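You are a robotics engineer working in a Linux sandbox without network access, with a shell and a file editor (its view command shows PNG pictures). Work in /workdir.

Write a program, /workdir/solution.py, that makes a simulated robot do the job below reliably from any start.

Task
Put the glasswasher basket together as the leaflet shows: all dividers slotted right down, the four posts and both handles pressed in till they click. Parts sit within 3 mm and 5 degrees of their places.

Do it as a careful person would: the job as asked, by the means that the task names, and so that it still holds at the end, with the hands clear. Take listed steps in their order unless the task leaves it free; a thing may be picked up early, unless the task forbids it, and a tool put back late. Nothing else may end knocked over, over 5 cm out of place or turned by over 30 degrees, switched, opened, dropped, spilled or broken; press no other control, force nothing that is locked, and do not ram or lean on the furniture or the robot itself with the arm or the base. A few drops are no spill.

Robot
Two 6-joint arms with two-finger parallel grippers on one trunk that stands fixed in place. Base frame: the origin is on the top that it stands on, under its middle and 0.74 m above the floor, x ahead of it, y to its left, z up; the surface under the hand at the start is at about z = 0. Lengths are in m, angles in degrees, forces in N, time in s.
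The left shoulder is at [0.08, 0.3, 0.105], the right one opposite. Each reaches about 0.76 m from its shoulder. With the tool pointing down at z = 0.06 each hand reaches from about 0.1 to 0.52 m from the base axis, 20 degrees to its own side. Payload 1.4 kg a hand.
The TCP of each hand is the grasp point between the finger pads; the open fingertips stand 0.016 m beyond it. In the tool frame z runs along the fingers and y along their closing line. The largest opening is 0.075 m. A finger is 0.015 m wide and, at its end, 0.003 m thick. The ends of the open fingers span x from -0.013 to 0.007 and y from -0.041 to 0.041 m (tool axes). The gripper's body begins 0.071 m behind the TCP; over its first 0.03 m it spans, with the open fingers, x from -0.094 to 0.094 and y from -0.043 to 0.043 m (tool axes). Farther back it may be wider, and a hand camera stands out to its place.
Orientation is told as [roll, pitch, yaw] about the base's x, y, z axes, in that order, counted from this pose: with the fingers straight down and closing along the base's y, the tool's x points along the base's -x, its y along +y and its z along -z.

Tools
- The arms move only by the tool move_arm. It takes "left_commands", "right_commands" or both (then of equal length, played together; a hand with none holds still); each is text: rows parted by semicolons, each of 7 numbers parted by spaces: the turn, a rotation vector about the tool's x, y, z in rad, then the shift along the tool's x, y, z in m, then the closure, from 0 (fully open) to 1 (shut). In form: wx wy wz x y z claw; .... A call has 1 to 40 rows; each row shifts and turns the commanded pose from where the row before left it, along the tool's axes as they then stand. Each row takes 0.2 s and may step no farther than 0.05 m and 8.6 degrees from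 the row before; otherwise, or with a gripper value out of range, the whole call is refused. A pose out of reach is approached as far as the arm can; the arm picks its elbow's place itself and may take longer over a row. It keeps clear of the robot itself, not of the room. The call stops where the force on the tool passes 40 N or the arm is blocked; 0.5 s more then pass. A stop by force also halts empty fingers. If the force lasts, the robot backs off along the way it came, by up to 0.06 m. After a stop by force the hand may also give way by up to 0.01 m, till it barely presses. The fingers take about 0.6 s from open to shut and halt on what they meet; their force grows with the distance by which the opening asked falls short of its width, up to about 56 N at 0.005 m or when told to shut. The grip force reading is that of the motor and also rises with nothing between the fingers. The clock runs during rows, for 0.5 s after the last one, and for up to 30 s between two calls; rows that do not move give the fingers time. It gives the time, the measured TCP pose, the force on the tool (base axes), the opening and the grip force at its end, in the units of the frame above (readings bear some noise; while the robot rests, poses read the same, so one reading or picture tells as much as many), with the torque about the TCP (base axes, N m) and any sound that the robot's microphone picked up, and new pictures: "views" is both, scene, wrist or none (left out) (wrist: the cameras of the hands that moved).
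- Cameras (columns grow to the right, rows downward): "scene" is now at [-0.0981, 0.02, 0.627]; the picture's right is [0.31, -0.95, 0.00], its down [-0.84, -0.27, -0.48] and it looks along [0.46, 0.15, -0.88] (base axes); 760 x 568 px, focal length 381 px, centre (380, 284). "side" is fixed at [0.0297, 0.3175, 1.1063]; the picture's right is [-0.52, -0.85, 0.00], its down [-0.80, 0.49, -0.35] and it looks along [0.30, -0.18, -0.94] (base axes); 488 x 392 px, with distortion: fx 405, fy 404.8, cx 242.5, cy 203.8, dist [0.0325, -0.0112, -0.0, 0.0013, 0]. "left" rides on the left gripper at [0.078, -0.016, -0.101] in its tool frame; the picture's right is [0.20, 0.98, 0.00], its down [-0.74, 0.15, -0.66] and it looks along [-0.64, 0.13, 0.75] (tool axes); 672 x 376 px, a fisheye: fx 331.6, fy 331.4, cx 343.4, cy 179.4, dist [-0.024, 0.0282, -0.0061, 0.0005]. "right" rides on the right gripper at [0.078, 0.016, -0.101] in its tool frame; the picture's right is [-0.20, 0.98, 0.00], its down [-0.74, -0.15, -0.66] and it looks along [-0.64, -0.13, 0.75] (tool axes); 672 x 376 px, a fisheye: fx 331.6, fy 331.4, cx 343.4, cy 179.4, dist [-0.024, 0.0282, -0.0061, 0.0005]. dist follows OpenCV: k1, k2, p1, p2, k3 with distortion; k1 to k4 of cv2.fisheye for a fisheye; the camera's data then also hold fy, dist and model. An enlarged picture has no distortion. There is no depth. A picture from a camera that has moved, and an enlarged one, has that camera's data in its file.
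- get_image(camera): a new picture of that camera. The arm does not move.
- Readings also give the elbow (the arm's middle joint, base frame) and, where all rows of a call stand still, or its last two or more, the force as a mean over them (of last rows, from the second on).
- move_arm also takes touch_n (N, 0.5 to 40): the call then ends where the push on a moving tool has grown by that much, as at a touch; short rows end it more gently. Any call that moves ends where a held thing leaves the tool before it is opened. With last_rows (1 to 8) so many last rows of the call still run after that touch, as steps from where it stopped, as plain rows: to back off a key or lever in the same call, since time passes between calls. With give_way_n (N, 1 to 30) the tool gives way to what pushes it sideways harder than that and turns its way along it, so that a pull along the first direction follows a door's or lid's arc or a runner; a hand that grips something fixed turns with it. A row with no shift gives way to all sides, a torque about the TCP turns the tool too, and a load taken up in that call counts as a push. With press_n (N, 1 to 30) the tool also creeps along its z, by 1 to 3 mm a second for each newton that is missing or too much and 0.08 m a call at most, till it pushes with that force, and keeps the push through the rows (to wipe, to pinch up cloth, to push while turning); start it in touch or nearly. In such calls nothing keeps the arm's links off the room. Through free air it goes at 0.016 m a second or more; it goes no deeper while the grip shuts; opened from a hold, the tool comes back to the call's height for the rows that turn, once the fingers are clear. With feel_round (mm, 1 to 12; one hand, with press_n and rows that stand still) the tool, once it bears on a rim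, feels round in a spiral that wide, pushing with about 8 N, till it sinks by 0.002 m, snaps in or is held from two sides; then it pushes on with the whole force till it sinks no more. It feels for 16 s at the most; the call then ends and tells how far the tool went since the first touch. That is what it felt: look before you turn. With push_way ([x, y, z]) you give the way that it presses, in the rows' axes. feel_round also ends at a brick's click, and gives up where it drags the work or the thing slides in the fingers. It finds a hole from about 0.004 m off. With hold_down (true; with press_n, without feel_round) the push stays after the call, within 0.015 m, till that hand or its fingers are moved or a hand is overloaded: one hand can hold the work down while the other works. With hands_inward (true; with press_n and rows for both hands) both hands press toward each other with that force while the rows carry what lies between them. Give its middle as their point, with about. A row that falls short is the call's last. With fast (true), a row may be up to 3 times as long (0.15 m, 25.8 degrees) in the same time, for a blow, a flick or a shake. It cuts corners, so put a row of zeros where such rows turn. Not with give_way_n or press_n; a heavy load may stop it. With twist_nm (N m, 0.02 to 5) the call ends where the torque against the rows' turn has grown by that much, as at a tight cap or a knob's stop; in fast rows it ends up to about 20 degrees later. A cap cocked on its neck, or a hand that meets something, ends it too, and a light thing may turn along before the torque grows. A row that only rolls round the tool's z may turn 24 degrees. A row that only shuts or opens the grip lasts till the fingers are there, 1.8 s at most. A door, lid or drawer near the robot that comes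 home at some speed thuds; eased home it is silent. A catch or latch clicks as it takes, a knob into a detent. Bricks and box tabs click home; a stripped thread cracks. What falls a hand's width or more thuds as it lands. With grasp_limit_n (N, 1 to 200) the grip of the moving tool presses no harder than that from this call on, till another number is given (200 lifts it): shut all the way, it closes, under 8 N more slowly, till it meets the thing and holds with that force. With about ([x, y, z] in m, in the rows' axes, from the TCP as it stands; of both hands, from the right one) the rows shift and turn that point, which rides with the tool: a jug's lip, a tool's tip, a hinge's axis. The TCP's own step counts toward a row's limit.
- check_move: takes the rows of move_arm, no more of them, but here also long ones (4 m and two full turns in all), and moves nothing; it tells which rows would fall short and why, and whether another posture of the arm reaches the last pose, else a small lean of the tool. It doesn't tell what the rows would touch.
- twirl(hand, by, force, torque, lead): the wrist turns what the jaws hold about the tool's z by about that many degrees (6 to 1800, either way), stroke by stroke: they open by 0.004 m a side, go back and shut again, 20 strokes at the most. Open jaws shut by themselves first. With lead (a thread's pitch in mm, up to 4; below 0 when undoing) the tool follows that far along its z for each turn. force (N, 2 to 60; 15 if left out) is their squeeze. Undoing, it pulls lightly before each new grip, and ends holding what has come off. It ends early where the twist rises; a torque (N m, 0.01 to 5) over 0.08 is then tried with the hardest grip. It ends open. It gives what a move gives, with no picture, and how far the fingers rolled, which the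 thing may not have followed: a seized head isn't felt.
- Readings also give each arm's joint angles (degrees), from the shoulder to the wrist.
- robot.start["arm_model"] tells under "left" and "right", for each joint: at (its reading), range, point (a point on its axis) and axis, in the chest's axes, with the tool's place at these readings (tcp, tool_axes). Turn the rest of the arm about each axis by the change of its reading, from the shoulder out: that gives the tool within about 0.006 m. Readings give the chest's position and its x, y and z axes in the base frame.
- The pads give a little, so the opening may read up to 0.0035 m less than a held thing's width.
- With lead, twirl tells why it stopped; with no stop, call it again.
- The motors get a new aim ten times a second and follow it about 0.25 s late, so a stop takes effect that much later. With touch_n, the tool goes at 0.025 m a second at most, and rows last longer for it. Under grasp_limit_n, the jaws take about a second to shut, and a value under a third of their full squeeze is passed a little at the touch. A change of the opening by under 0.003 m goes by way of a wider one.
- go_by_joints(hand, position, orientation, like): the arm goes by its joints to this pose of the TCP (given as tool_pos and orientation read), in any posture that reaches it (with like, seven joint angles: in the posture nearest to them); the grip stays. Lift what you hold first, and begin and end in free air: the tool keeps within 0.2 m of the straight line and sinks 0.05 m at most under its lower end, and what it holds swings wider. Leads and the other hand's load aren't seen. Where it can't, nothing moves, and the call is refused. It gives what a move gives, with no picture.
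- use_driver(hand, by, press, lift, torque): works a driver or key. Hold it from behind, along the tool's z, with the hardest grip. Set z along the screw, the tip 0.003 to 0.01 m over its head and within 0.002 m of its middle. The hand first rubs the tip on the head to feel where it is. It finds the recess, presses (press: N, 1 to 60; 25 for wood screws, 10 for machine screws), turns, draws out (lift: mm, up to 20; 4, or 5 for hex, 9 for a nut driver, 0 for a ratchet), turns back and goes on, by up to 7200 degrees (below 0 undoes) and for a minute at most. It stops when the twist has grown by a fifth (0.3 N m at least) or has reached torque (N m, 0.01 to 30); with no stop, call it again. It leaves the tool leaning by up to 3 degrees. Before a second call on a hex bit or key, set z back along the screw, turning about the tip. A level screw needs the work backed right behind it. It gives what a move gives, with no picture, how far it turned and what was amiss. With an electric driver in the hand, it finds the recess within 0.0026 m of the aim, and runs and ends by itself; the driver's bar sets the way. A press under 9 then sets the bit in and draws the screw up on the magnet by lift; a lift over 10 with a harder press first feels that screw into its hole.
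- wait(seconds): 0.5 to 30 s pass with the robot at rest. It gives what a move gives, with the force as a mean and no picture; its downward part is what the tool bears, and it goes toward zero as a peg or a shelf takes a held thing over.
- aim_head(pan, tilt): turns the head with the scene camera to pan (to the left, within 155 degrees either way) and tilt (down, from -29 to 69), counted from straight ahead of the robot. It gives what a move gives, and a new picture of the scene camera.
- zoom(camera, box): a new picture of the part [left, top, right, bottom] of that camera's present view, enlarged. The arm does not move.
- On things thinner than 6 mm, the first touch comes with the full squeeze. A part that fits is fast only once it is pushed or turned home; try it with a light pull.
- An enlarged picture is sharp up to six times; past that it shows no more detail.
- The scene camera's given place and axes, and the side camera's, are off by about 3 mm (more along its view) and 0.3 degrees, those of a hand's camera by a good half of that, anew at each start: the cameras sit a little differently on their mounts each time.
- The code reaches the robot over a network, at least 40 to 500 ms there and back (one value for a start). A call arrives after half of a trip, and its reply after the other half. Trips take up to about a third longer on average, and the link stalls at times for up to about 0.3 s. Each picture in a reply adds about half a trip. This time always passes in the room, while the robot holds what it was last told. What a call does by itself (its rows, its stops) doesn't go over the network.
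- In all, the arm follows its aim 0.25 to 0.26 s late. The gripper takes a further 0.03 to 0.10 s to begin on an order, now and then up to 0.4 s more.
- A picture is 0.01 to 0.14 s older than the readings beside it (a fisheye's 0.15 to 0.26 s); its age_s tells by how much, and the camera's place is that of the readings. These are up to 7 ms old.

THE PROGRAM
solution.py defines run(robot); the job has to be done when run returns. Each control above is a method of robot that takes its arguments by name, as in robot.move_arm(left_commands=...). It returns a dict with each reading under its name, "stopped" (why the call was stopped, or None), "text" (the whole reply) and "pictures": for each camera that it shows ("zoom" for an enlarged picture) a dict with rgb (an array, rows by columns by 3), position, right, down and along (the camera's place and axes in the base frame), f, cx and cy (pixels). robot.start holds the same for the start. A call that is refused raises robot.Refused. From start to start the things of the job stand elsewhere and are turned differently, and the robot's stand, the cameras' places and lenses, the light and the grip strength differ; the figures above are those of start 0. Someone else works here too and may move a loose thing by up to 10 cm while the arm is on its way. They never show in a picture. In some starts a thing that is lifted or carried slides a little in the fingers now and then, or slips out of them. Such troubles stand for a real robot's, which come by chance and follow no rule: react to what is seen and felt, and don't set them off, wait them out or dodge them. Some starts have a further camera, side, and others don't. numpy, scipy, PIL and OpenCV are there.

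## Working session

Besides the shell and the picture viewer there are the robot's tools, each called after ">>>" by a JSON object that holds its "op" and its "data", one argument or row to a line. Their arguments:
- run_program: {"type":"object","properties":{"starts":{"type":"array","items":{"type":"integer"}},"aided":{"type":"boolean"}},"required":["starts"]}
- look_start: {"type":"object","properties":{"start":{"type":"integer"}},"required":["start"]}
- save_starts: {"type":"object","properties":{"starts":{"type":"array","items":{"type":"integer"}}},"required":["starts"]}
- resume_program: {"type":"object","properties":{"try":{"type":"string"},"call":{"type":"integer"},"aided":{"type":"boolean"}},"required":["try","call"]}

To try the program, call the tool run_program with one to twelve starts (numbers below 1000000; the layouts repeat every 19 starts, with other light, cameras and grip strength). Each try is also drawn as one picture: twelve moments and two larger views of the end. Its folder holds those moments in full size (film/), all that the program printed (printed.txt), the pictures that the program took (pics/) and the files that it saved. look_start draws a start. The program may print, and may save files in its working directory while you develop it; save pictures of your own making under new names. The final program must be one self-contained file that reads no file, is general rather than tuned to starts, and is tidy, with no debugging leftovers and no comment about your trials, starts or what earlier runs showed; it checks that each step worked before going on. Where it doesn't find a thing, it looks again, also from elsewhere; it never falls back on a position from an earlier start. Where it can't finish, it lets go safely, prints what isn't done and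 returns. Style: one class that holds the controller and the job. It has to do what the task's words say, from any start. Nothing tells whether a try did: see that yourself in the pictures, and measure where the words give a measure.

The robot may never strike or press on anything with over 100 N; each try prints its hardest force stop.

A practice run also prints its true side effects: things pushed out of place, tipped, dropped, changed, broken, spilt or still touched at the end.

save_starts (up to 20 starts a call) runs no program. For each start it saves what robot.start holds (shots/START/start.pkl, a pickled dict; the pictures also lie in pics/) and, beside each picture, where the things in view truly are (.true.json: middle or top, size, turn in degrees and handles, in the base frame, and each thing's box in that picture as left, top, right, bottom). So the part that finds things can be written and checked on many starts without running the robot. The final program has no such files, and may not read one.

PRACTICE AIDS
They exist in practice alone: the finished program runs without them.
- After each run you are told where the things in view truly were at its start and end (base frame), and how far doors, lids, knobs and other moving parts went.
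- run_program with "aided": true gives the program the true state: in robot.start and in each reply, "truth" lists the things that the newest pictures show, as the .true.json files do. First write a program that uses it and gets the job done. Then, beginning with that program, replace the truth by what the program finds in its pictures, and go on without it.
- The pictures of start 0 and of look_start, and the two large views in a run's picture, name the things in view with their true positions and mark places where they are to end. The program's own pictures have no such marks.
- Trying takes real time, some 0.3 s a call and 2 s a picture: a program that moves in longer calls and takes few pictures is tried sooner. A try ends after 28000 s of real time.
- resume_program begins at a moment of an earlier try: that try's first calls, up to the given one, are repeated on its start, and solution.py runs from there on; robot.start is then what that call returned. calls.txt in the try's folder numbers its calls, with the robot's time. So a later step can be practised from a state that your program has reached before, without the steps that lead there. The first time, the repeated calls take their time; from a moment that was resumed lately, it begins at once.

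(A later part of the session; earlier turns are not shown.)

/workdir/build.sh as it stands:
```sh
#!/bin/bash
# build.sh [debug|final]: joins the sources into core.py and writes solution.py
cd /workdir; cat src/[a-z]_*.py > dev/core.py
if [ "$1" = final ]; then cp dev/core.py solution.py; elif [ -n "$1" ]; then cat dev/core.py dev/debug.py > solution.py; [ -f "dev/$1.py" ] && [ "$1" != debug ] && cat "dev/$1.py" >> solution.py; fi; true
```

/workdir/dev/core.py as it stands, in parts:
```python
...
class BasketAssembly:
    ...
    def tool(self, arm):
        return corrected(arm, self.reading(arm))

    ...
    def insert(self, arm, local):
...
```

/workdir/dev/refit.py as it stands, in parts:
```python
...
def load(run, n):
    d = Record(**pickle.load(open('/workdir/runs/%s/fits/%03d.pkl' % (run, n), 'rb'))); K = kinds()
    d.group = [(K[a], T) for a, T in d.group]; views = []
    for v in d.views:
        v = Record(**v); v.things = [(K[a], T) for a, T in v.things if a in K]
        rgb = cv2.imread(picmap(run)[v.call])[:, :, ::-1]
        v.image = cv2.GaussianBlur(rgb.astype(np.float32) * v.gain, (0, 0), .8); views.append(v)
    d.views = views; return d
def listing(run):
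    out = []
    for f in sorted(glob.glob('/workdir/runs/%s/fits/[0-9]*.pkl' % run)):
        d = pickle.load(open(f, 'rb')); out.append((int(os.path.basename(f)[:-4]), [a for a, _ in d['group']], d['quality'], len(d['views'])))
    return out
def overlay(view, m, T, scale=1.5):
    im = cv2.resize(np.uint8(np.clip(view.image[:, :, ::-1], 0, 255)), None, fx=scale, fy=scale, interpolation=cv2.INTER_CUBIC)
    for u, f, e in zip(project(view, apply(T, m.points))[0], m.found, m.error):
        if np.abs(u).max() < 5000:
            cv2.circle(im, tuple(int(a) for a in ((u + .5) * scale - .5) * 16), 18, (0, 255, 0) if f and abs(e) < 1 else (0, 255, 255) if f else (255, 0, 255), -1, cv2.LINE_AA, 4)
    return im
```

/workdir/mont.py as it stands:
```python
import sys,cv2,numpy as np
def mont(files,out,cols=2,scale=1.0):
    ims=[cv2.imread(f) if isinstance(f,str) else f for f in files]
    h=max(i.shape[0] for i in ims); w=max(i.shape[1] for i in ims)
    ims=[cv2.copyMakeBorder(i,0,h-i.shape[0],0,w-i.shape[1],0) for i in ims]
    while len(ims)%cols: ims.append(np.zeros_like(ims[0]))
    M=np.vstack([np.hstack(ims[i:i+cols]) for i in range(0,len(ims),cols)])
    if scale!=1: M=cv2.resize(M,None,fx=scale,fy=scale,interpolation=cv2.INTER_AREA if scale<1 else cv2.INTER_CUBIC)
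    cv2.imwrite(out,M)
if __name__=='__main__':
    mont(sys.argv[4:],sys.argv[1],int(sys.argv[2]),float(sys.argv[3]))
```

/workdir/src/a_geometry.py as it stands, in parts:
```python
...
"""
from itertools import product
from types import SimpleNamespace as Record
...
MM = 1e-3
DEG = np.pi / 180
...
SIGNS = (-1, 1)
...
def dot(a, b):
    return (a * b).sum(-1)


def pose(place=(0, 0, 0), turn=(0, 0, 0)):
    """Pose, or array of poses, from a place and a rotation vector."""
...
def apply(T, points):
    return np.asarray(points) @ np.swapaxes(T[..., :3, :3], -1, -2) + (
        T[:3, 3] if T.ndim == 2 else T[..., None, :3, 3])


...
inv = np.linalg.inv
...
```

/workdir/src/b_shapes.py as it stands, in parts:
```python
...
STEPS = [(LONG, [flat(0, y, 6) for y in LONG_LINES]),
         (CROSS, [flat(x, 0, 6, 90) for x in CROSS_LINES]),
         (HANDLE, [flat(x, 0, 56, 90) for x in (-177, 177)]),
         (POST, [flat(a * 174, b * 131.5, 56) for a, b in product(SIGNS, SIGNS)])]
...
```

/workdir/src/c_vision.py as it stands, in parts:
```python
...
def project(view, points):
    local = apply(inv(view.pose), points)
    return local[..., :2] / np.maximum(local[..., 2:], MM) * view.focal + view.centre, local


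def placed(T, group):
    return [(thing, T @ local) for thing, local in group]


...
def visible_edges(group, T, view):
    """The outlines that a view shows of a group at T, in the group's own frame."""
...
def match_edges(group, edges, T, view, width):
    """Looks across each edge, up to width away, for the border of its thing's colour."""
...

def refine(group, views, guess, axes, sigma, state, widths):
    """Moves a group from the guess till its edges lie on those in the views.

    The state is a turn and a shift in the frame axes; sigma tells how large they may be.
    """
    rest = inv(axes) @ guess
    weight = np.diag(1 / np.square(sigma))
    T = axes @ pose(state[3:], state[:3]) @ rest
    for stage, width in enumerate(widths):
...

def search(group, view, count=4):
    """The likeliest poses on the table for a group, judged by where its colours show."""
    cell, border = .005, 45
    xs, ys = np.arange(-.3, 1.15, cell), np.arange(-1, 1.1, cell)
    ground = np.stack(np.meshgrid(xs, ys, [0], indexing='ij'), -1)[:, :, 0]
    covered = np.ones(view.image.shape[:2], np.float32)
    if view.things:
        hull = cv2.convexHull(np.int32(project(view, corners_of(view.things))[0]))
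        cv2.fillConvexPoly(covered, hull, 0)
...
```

View /tmp/m.png

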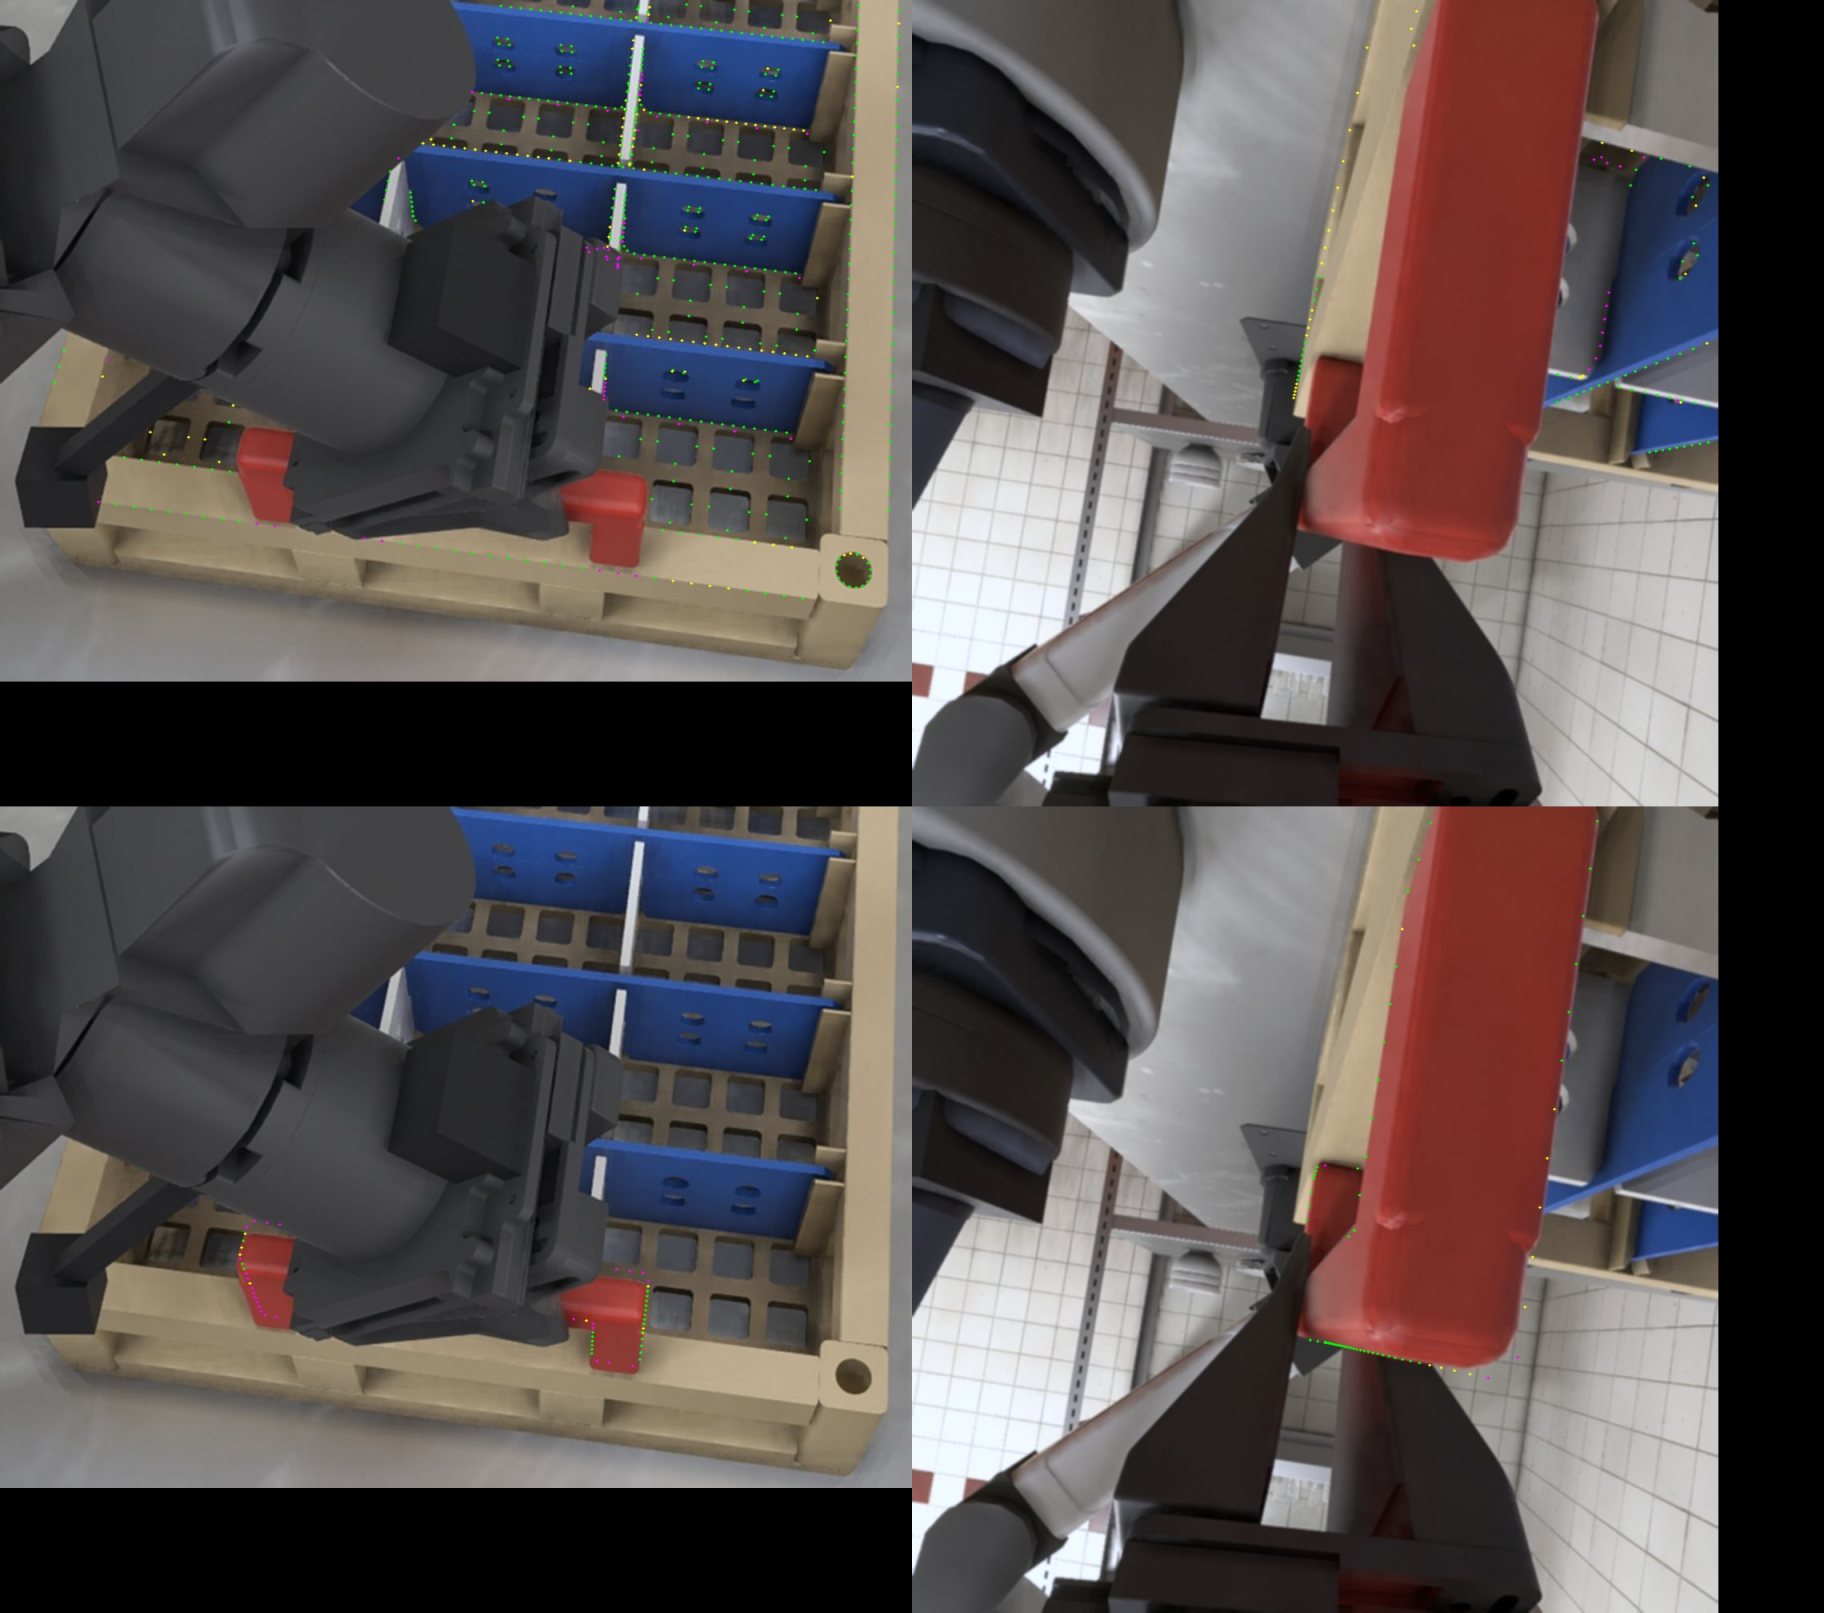

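```bash
cd /workdir
python3 - <<'E'
s=open('src/c_vision.py').read()
old=s[s.index('def refine('):s.index('def search(')]
new='''def doubt(axes, turn, shift):
    """How far something may be turned (degrees) and shifted (mm) in the frame axes."""
    return Record(axes=axes, sigma=np.r_[np.ones(3) * turn * DEG, np.ones(3) * shift * MM])


def refine(sightings, doubts, state):
    """Finds the moves, one for each doubt, that lay the edges of the sightings on those seen.

    A sighting is a group, its guessed pose, a view, and for each doubt whether it moves the
    group (1), the camera (-1) or neither against the other (0).
    """
    def poses():
        moves = [d.axes @ pose(s[3:], s[:3]) @ inv(d.axes) for d, s in zip(doubts, state)]
        return moves, [reduce(np.matmul, [*map(np.linalg.matrix_power, moves, senses), guess])
                       for _, guess, _, senses in sightings]

    weight = np.diag(np.hstack([d.sigma for d in doubts]) ** -2.)
    moves, places = poses()
    for width in (8, 5, 3, 1.5, 1):
        if width in (8, 1.5):
            edges = [visible_edges(group, T, view) for (group, _, view, _), T in zip(sightings, places)]
        matches = [match_edges(group, e, T, view, width * MM)
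                   for (group, _, view, _), e, T in zip(sightings, edges, places)]
        for _ in range(3):
            matrix, vector = weight.copy(), weight @ state.ravel()
            for (_, _, view, senses), m, T in zip(sightings, matches, places):
                points = apply(T, m.points)
                pixels, local = project(view, points)
                depth = np.maximum(local[:, 2:], MM)
                m.error = dot(pixels - m.pixels, m.normal)
                pull = np.c_[m.normal, -dot(m.normal, local[:, :2] / depth)] * view.focal / depth
                pull = pull @ view.pose[:3, :3].T
                slopes = np.hstack([sense * values @ d.axes[:3, :3] for sense, d in zip(senses, doubts)
                                    for values in (np.cross(points - d.axes[:3, 3], pull), pull)])
                trust = m.found / (1 + (4 * m.error / m.reach) ** 2) / np.maximum(1, m.reach / 3) ** 2
                matrix += slopes.T @ (slopes * trust[:, None])
                vector += slopes.T @ (trust * m.error)
            state = state - np.linalg.solve(matrix, vector).reshape(-1, 6)
            moves, places = poses()
    for m in matches:
        m.hit = m.found & (np.abs(m.error) < .4 * m.reach + .2)
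    hits, seen = np.array([((m.hit & m.telling).sum(), m.telling.sum()) for m in matches]).T
    shares = hits / np.maximum(seen, 20)
    return Record(moves=moves, pose=places[0], places=places, state=state, matches=matches, shares=shares,
                  quality=np.average(shares, weights=np.minimum(seen, 50) + 1))


def solve(sightings, doubts, enough=.7, tries=8):
    """The best of several refinements from scattered beginnings."""
    random = np.random.default_rng(0)
    best = refine(sightings, doubts, np.zeros((len(doubts), 6)))
    for attempt in range(tries):
        if best.quality >= enough:
            break
        state, index = best.state.copy(), attempt // 2 % len(doubts)
        state[index] = random.normal(size=6) * doubts[index].sigma * .8 + state[index] * (attempt % 2)
        best = max(best, refine(sightings, doubts, state), key=lambda result: result.quality)
    return best


def fit(group, view, guess, turn, shift, **options):
    """The pose of a group near a guess."""
    return solve([(group, guess, view, [1])], [doubt(guess, turn, shift)], **options)


'''
s=s.replace(old,new)
open('src/c_vision.py','w').write(s)
s=open('src/a_geometry.py').read()
s=s.replace("from itertools import product","from functools import reduce\nfrom itertools import product")
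open('src/a_geometry.py','w').write(s)
E
./build.sh; cat > /tmp/j.py <<'E'
import sys,time; sys.path.insert(0,'/workdir/dev')
from refit import *
run=sys.argv[1]
L=listing(run)
for (n,g,q,nv) in L:
    if nv!=2 or (len(sys.argv)>2 and str(n) not in sys.argv[2:]): continue
    b,h,p=load(run,n-2),load(run,n-1),load(run,n)
    K=p.group[0][0]
    # remap the seated parts to the present places
    allp=[(k,T) for k,Ts in STEPS for T in Ts]
    grp=[b.group[0]]+[min([a for a in allp if a[0] is k],key=lambda a:np.abs(a[1]-T).max()) for k,T in b.group[1:]]
    rb=fit(grp,b.views[0],b.guess,b.turn,b.shift)
    B=rb.pose; wv=h.views[0]; tool=h.axes
    guess=tool@inv(p.axes)@p.guess
    sv=p.views[0]; wv2=Record(**vars(wv)); wv2.things=placed(B,grp)
    t=time.process_time()
    r=solve([(p.group,guess,sv,(1,1)),(p.group,guess,wv2,(0,1)),(grp,B,wv,(-1,0))],[doubt(tool,1,4),doubt(tool,p.turn,p.shift)],enough=.75,tries=12)
    place=min([T@U for k,T in allp if k is K for U in K.turns],key=lambda T:np.abs((B@T-r.pose)*np.array([.1,.1,.1,1])).sum())
    ends=np.array(K.pins or [s*K.boxes[0,3]*X for s in SIGNS])
    f=lambda T:np.round((apply(inv(B@place)@T,ends)-ends)*1e3,1).tolist()
    print(n,K.name[:5],'q %.2f'%rb.quality,r.shares,[int(m.telling.sum()) for m in r.matches],f(r.pose),'old',f(p.result),'%.1fs'%(time.process_time()-t))
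    if len(sys.argv)>2: cv2.imwrite('/tmp/j%d.png'%n,np.hstack([cv2.resize(overlay(v,m,T),(760,640)) for v,m,T in zip((sv,wv2,wv),r.matches,r.places)]))
E
export OMP_NUM_THREADS=1; python3 /tmp/j.py 012_start3; python3 /tmp/j.py 011_start3
```

```text
4 handl q 0.86 [0.81 0.82 0.86] [81, 85, 155] [[0.8, 0.7, 25.9], [0.8, -0.7, 25.5]] old [[1.0, 2.5, 25.8], [1.0, 0.3, 25.8]] 0.1s
7 handl q 0.87 [0.75 0.83 0.88] [81, 86, 162] [[-0.3, -0.3, 24.8], [-0.3, 0.3, 24.9]] old [[-0.1, 1.2, 24.8], [-0.1, 1.2, 25.1]] 0.1s
10 handl q 0.87 [0.85 0.83 0.86] [81, 86, 162] [[1.5, 0.6, 20.7], [1.4, 1.2, 20.0]] old [[1.6, 2.1, 20.9], [1.6, 2.2, 20.3]] 0.1s
13 handl q 0.88 [0.84 0.81 0.88] [81, 85, 154] [[1.7, 0.1, 17.5], [1.7, 0.8, 17.5]] old [[1.9, 2.7, 17.1], [1.9, 2.3, 17.3]] 0.1s
16 handl q 0.88 [0.85 0.79 0.88] [82, 85, 158] [[1.4, -0.7, 19.3], [1.4, -0.2, 19.0]] old [[1.9, 2.5, 18.2], [1.9, 1.8, 18.7]] 0.1s
19 handl q 0.87 [0.85 0.85 0.89] [81, 85, 157] [[2.6, -1.4, 20.3], [2.6, -0.6, 20.1]] old [[3.0, 1.6, 19.6], [3.0, 1.4, 20.0]] 0.1s
22 handl q 0.85 [0.8  0.82 0.89] [83, 85, 158] [[1.4, -2.7, 20.1], [1.4, -1.5, 18.5]] old [[2.1, 1.0, 18.3], [2.1, 1.0, 17.9]] 0.1s
25 handl q 0.85 [0.82 0.81 0.88] [83, 85, 158] [[1.3, -2.7, 20.1], [1.3, -1.5, 18.4]] old [[2.2, 1.0, 18.1], [2.2, 1.0, 17.7]] 0.1s
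28 handl q 0.88 [0.86 0.77 0.84] [79, 86, 156] [[1.8, -0.5, 15.9], [1.8, 1.7, 16.3]] old [[4.3, 2.2, 8.3], [4.0, 3.5, 16.4]] 0.1s
31 handl q 0.83 [0.92 0.76 0.86] [88, 93, 182] [[-17.8, -2.5, 28.0], [-18.3, 0.6, 17.4]] old [[-17.7, -2.8, 28.7], [-18.4, 2.8, 17.6]] 0.1s
34 handl q 0.86 [0.89 0.76 0.75] [76, 92, 194] [[-8.9, 3.2, 19.9], [-9.0, 4.0, 16.5]] old [[-9.0, 2.8, 21.2], [-9.2, 5.0, 17.0]] 0.1s
37 handl q 0.88 [0.91 0.76 0.74] [78, 93, 170] [[-3.6, -1.0, 17.7], [-3.6, -1.2, 16.7]] old [[-3.6, -1.4, 18.8], [-3.7, 0.6, 17.3]] 0.1s
40 handl q 0.89 [0.91 0.75 0.7 ] [75, 92, 155] [[-2.9, -3.6, 16.7], [-2.9, -4.7, 16.9]] old [[-3.1, -3.7, 18.3], [-3.1, -4.6, 17.8]] 0.1s
43 handl q 0.89 [0.89 0.74 0.85] [76, 93, 143] [[-2.9, -3.3, 17.6], [-2.9, -2.7, 16.8]] old [[-3.0, -3.6, 19.3], [-3.0, -2.8, 17.7]] 0.1s
46 handl q 0.89 [0.83 0.74 0.86] [75, 93, 143] [[-3.0, -1.9, 16.3], [-3.1, -0.1, 16.9]] old [[-3.4, -2.2, 18.0], [-3.4, -0.4, 17.8]] 0.1s
49 handl q 0.90 [0.88 0.73 0.84] [74, 93, 135] [[-1.0, -4.2, 16.5], [-1.0, -2.8, 16.6]] old [[-1.2, -4.5, 18.4], [-1.3, -3.0, 17.9]] 0.1s
52 handl q 0.88 [0.84 0.73 0.84] [75, 93, 128] [[-3.5, -4.8, 16.8], [-3.5, -3.4, 16.8]] old [[-3.8, -5.0, 18.6], [-3.8, -3.6, 17.7]] 0.1s
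55 handl q 0.89 [0.91 0.72 0.83] [75, 93, 134] [[-3.5, -4.8, 16.8], [-3.5, -3.4, 16.8]] old [[-3.7, -5.0, 18.6], [-3.7, -3.6, 17.7]] 0.1s
58 handl q 0.90 [0.73 0.83 0.77] [56, 76, 130] [[-0.4, -0.4, 4.0], [-0.4, -0.2, 1.2]] old [[0.1, 2.2, 4.4], [0.1, 1.0, 2.6]] 0.1s
61 handl q 0.88 [0.81 0.89 0.89] [78, 96, 140] [[-2.1, -0.6, 28.5], [-2.2, -0.3, 23.8]] old [[-2.0, 2.0, 28.9], [-2.1, 1.0, 24.4]] 0.1s
64 handl q 0.93 [0.81 0.86 0.87] [75, 96, 154] [[-3.5, 0.9, 24.2], [-3.5, 1.9, 22.9]] old [[-3.4, 3.2, 24.6], [-3.4, 3.2, 23.4]] 0.1s
67 handl q 0.95 [0.85 0.83 0.9 ] [74, 96, 145] [[-1.5, 0.9, 19.8], [-1.5, 2.3, 19.9]] old [[-1.4, 2.6, 20.5], [-1.4, 3.2, 20.7]] 0.1s
70 handl q 0.93 [0.85 0.84 0.84] [78, 96, 137] [[0.1, 1.0, 18.9], [0.1, 2.0, 18.2]] old [[0.3, 3.7, 18.8], [0.3, 3.6, 18.7]] 0.1s
73 handl q 0.94 [0.87 0.85 0.87] [78, 96, 133] [[-1.0, 0.1, 18.2], [-1.0, 1.2, 17.8]] old [[-0.7, 3.2, 17.9], [-0.7, 3.0, 18.1]] 0.1s
76 handl q 0.93 [0.8  0.85 0.89] [75, 96, 134] [[0.1, -1.6, 21.0], [0.1, -1.0, 20.4]] old [[0.5, 1.1, 21.0], [0.5, 0.6, 21.0]] 0.1s
79 handl q 0.94 [0.82 0.85 0.88] [78, 96, 130] [[-0.1, -1.0, 19.7], [-0.1, -0.1, 19.1]] old [[0.2, 2.1, 19.5], [0.2, 1.7, 19.4]] 0.1s
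82 handl q 0.93 [0.86 0.85 0.88] [78, 96, 130] [[-0.1, -1.0, 19.6], [-0.1, -0.1, 18.9]] old [[0.2, 2.7, 19.1], [0.2, 2.0, 18.9]] 0.1s
85 handl q 0.87 [0.75 0.89 0.74] [57, 71, 99] [[-0.4, -0.6, 0.4], [-0.5, 0.6, 0.5]] old [[0.3, 3.3, -0.6], [0.2, 2.4, 1.0]] 0.1s
3 handl q 0.82 [0.84 0.84 0.85] [81, 85, 156] [[1.1, 0.7, 25.5], [1.0, -0.6, 25.3]] old [[1.4, 1.2, 26.2], [1.4, -0.1, 27.0]] 0.1s
6 handl q 0.83 [0.84 0.85 0.9 ] [81, 85, 162] [[-1.0, -0.8, 25.4], [-1.1, -1.5, 24.5]] old [[-0.6, -0.3, 25.6], [-0.7, -1.0, 26.4]] 0.1s
9 handl q 0.81 [0.89 0.79 0.87] [81, 86, 166] [[-0.2, -1.3, 21.7], [-0.2, -1.4, 20.0]] old [[-0.1, -1.7, 23.2], [-0.1, -1.8, 22.2]] 0.1s
12 handl q 0.82 [0.9  0.81 0.88] [82, 86, 159] [[-0.1, -0.7, 18.6], [-0.1, -0.3, 17.8]] old [[0.3, 0.4, 18.5], [0.3, 0.9, 19.1]] 0.1s
15 handl q 0.79 [0.91 0.8  0.88] [79, 86, 155] [[-0.3, -0.5, 20.2], [-0.3, -0.1, 18.5]] old [[-0.3, -0.9, 21.4], [-0.3, -0.4, 20.3]] 0.1s
18 handl q 0.80 [0.92 0.8  0.93] [79, 86, 158] [[1.1, 0.1, 19.5], [1.0, 0.4, 18.3]] old [[1.1, -0.3, 20.6], [1.1, 0.1, 20.3]] 0.1s
21 handl q 0.79 [0.87 0.79 0.92] [79, 86, 158] [[1.0, 0.0, 19.4], [1.0, 0.3, 18.2]] old [[1.0, -0.4, 20.6], [1.0, 0.0, 20.3]] 0.1s
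24 handl q 0.78 [0.93 0.75 0.9 ] [57, 67, 167] [[0.3, -0.3, 1.2], [0.3, 0.2, 0.1]] old [[0.9, 2.8, -0.0], [0.9, 2.5, 0.3]] 0.1s
27 handl q 0.79 [0.96 0.77 0.9 ] [57, 66, 167] [[0.1, -0.4, -0.4], [0.1, 0.2, -0.1]] old [[0.5, 3.1, -4.4], [0.5, 3.0, -3.3]] 0.2s
30 handl q 0.83 [0.7  0.75 0.61] [53, 60, 132] [[0.5, 2.9, -2.6], [0.5, 3.1, -1.5]] old [[1.8, 3.7, -4.1], [1.8, 2.8, -0.2]] 0.7s
```

```bash
cd /workdir; export OMP_NUM_THREADS=1; python3 /tmp/j.py 010_start1 | head -28; grep -E 'entered|inspect' runs/010_start1/log.txt | grep '\*' | cut -c1-150
```

```text
13 long  q 0.96 [0.95 0.8  0.94] [335, 49, 190] [[-1.0, -8.1, 89.9], [-1.2, -10.6, 80.0]] old [[-1.0, -9.8, 92.8], [-1.2, -11.9, 82.3]] 0.0s
16 long  q 0.95 [0.95 0.84 0.87] [333, 50, 184] [[-3.5, -2.2, 72.0], [-3.6, -0.3, 63.5]] old [[-3.5, -4.0, 74.9], [-3.6, -1.5, 65.4]] 0.0s
19 long  q 0.97 [0.95 0.84 0.89] [334, 49, 190] [[-0.5, 1.1, 71.5], [-0.5, 0.1, 72.7]] old [[-0.3, -0.4, 74.1], [-0.3, -1.6, 75.5]] 0.0s
27 long  q 0.81 [0.95 0.84 0.95] [350, 50, 274] [[-1.6, -2.9, 103.1], [-2.0, -6.7, 88.5]] old [[-1.5, -5.6, 106.6], [-1.9, -8.9, 91.2]] 0.0s
30 long  q 0.80 [0.96 0.84 0.85] [357, 50, 257] [[-3.1, -0.5, 70.9], [-3.3, -0.6, 61.6]] old [[-3.1, -3.1, 74.3], [-3.2, -2.6, 64.2]] 0.0s
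33 long  q 0.79 [0.97 0.84 0.88] [352, 50, 258] [[0.5, 1.8, 69.3], [0.5, 1.0, 69.6]] old [[0.6, -0.5, 72.4], [0.6, -1.4, 72.6]] 0.0s
36 long  q 0.81 [0.96 0.84 0.89] [351, 50, 261] [[-1.1, -0.5, 69.0], [-1.1, -1.4, 68.9]] old [[-1.0, -2.9, 72.1], [-1.0, -3.7, 71.9]] 0.0s
39 long  q 0.81 [0.96 0.84 0.87] [351, 50, 262] [[-0.7, 0.1, 69.7], [-0.7, -0.7, 69.4]] old [[-0.5, -2.2, 72.8], [-0.5, -3.0, 72.5]] 0.0s
47 cross q 0.89 [0.88 0.47 0.86] [72, 68, 363] [[-4.2, 3.1, 81.2], [-4.2, -3.5, 81.3]] old [[-1.6, 3.7, 80.1], [-2.1, -6.2, 92.3]] 0.5s
50 cross q 0.88 [0.91 0.3  0.81] [68, 61, 407] [[-1.5, -1.4, 65.0], [-1.5, -2.1, 64.9]] old [[-1.6, -1.7, 66.7], [-1.6, -2.7, 67.7]] 0.6s
53 cross q 0.88 [0.85 0.37 0.8 ] [72, 59, 409] [[-1.4, -0.8, 68.4], [-1.4, 0.4, 68.5]] old [[-1.6, -1.2, 70.3], [-1.6, -0.2, 71.0]] 0.5s
61 cross q 0.89 [0.78 0.7  0.9 ] [85, 61, 495] [[6.4, -1.0, 92.6], [6.3, -8.7, 91.9]] old [[5.9, -1.2, 95.3], [5.8, -8.9, 94.1]] 0.0s
64 cross q 0.90 [0.85 0.67 0.87] [84, 54, 565] [[-2.1, -1.6, 67.7], [-2.1, -3.4, 64.1]] old [[-2.2, -1.8, 70.3], [-2.2, -3.8, 67.0]] 0.1s
67 cross q 0.91 [0.74 0.75 0.86] [84, 56, 565] [[-2.4, 0.6, 70.4], [-2.4, 1.1, 71.1]] old [[-2.4, 0.6, 73.0], [-2.4, 0.7, 74.1]] 0.1s
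75 cross q 0.79 [0.86 0.91 0.78] [84, 47, 504] [[4.7, -4.6, 98.0], [4.6, -8.0, 95.8]] old [[0.2, -4.3, 102.6], [0.1, -8.2, 96.8]] 0.1s
78 cross q 0.78 [0.83 0.81 0.76] [93, 47, 523] [[0.9, -1.1, 71.3], [0.9, -1.2, 67.4]] old [[-2.6, -1.0, 74.3], [-2.6, -1.2, 70.6]] 0.1s
81 cross q 0.77 [0.72 0.79 0.74] [65, 48, 523] [[1.8, -0.9, 68.4], [1.8, -0.6, 69.5]] old [[-1.6, -0.8, 71.4], [-1.6, -0.6, 72.3]] 0.6s
89 cross q 0.76 [0.95 1.   0.73] [42, 44, 409] [[4.1, -5.3, 95.5], [4.1, -6.4, 97.9]] old [[5.9, -5.5, 94.8], [5.8, -4.8, 103.1]] 0.1s
92 cross q 0.77 [0.95 0.93 0.75] [41, 45, 444] [[-0.0, -3.7, 71.8], [-0.1, -6.5, 66.6]] old [[1.4, -3.8, 72.3], [1.4, -5.3, 71.7]] 0.1s
95 cross q 0.77 [0.87 0.96 0.73] [45, 46, 467] [[-2.4, -0.4, 73.4], [-2.4, -1.7, 69.8]] old [[-0.5, -0.6, 73.1], [-0.5, -0.5, 75.0]] 0.1s
98 cross q 0.77 [0.84 0.93 0.72] [44, 46, 464] [[-3.2, 1.7, 71.7], [-3.2, 1.2, 67.6]] old [[-1.7, 1.6, 71.7], [-1.7, 2.4, 72.2]] 0.1s
101 cross q 0.76 [0.96 0.96 0.74] [45, 47, 468] [[-4.8, 1.1, 68.4], [-4.8, -0.0, 66.7]] old [[-2.8, 0.9, 67.7], [-2.8, 1.3, 71.3]] 0.1s
104 cross q 0.76 [0.96 0.93 0.73] [48, 44, 465] [[-5.6, 1.1, 80.5], [-5.6, 0.4, 77.1]] old [[-2.8, 0.7, 78.2], [-2.8, 2.0, 83.4]] 0.1s
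107 cross q 0.77 [0.86 0.91 0.72] [43, 46, 466] [[-1.5, -1.9, 74.7], [-1.6, -3.6, 70.3]] old [[0.2, -2.1, 74.6], [0.2, -2.5, 74.2]] 0.1s
110 cross q 0.77 [0.93 0.91 0.73] [45, 45, 459] [[-1.3, 0.3, 73.3], [-1.3, -1.6, 69.9]] old [[0.4, 0.1, 72.9], [0.4, -0.4, 73.9]] 0.1s
113 cross q 0.76 [0.96 0.91 0.71] [45, 46, 460] [[-3.0, -0.5, 71.1], [-3.1, -2.5, 66.0]] old [[-0.9, -0.8, 70.8], [-0.9, -1.3, 70.9]] 0.1s
116 cross q 0.77 [0.93 0.89 0.72] [45, 47, 476] [[-6.2, 1.3, 70.8], [-6.3, 0.6, 65.0]] old [[-4.6, 1.2, 71.0], [-4.6, 1.8, 69.1]] 0.1s
119 cross q 0.78 [0.94 0.89 0.73] [47, 46, 464] [[-3.9, 3.0, 72.1], [-3.9, 2.4, 70.9]] old [[-3.3, 3.0, 73.4], [-3.3, 3.2, 72.6]] 0.1s
 * entered 0.0564
 * inspect long divider [ 0.91 -0.15 -0.07] [-0.52  0.11  1.29] 0.8397
 * entered 0.0552
 * inspect long divider [ 0.77  0.03 -0.02] [-0.26  0.    0.59] 0.8182
 * entered 0.0573
 * inspect cross divider [ 0.66  0.21 -0.02] [-0.3   0.22  2.1 ] 0.6754
 * entered 0.0557
 * inspect cross divider [-0.75  0.49  0.51] [ 0.22  0.09 12.35] 0.5882
 * entered 0.0564
 * inspect cross divider [-1.16 -0.77  0.02] [-0.07 -1.18  5.41] 0.9712
 * entered 0.0634
 * entered 0.0602
 * inspect cross divider [1.6  9.17 0.47] [ 0.2  -0.41 27.58] 0.5806
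```

```bash
cd /workdir; export OMP_NUM_THREADS=1; python3 /tmp/j.py 010_start1 50 101; python3 mont.py /tmp/m.png 1 0.85 /tmp/j50.png /tmp/j101.png
```

```text
50 cross q 0.88 [0.91 0.3  0.81] [68, 61, 407] [[-1.5, -1.4, 65.0], [-1.5, -2.1, 64.9]] old [[-1.6, -1.7, 66.7], [-1.6, -2.7, 67.7]] 0.6s
101 cross q 0.76 [0.96 0.96 0.74] [45, 47, 468] [[-4.8, 1.1, 68.4], [-4.8, -0.0, 66.7]] old [[-2.8, 0.9, 67.7], [-2.8, 1.3, 71.3]] 0.1s
```

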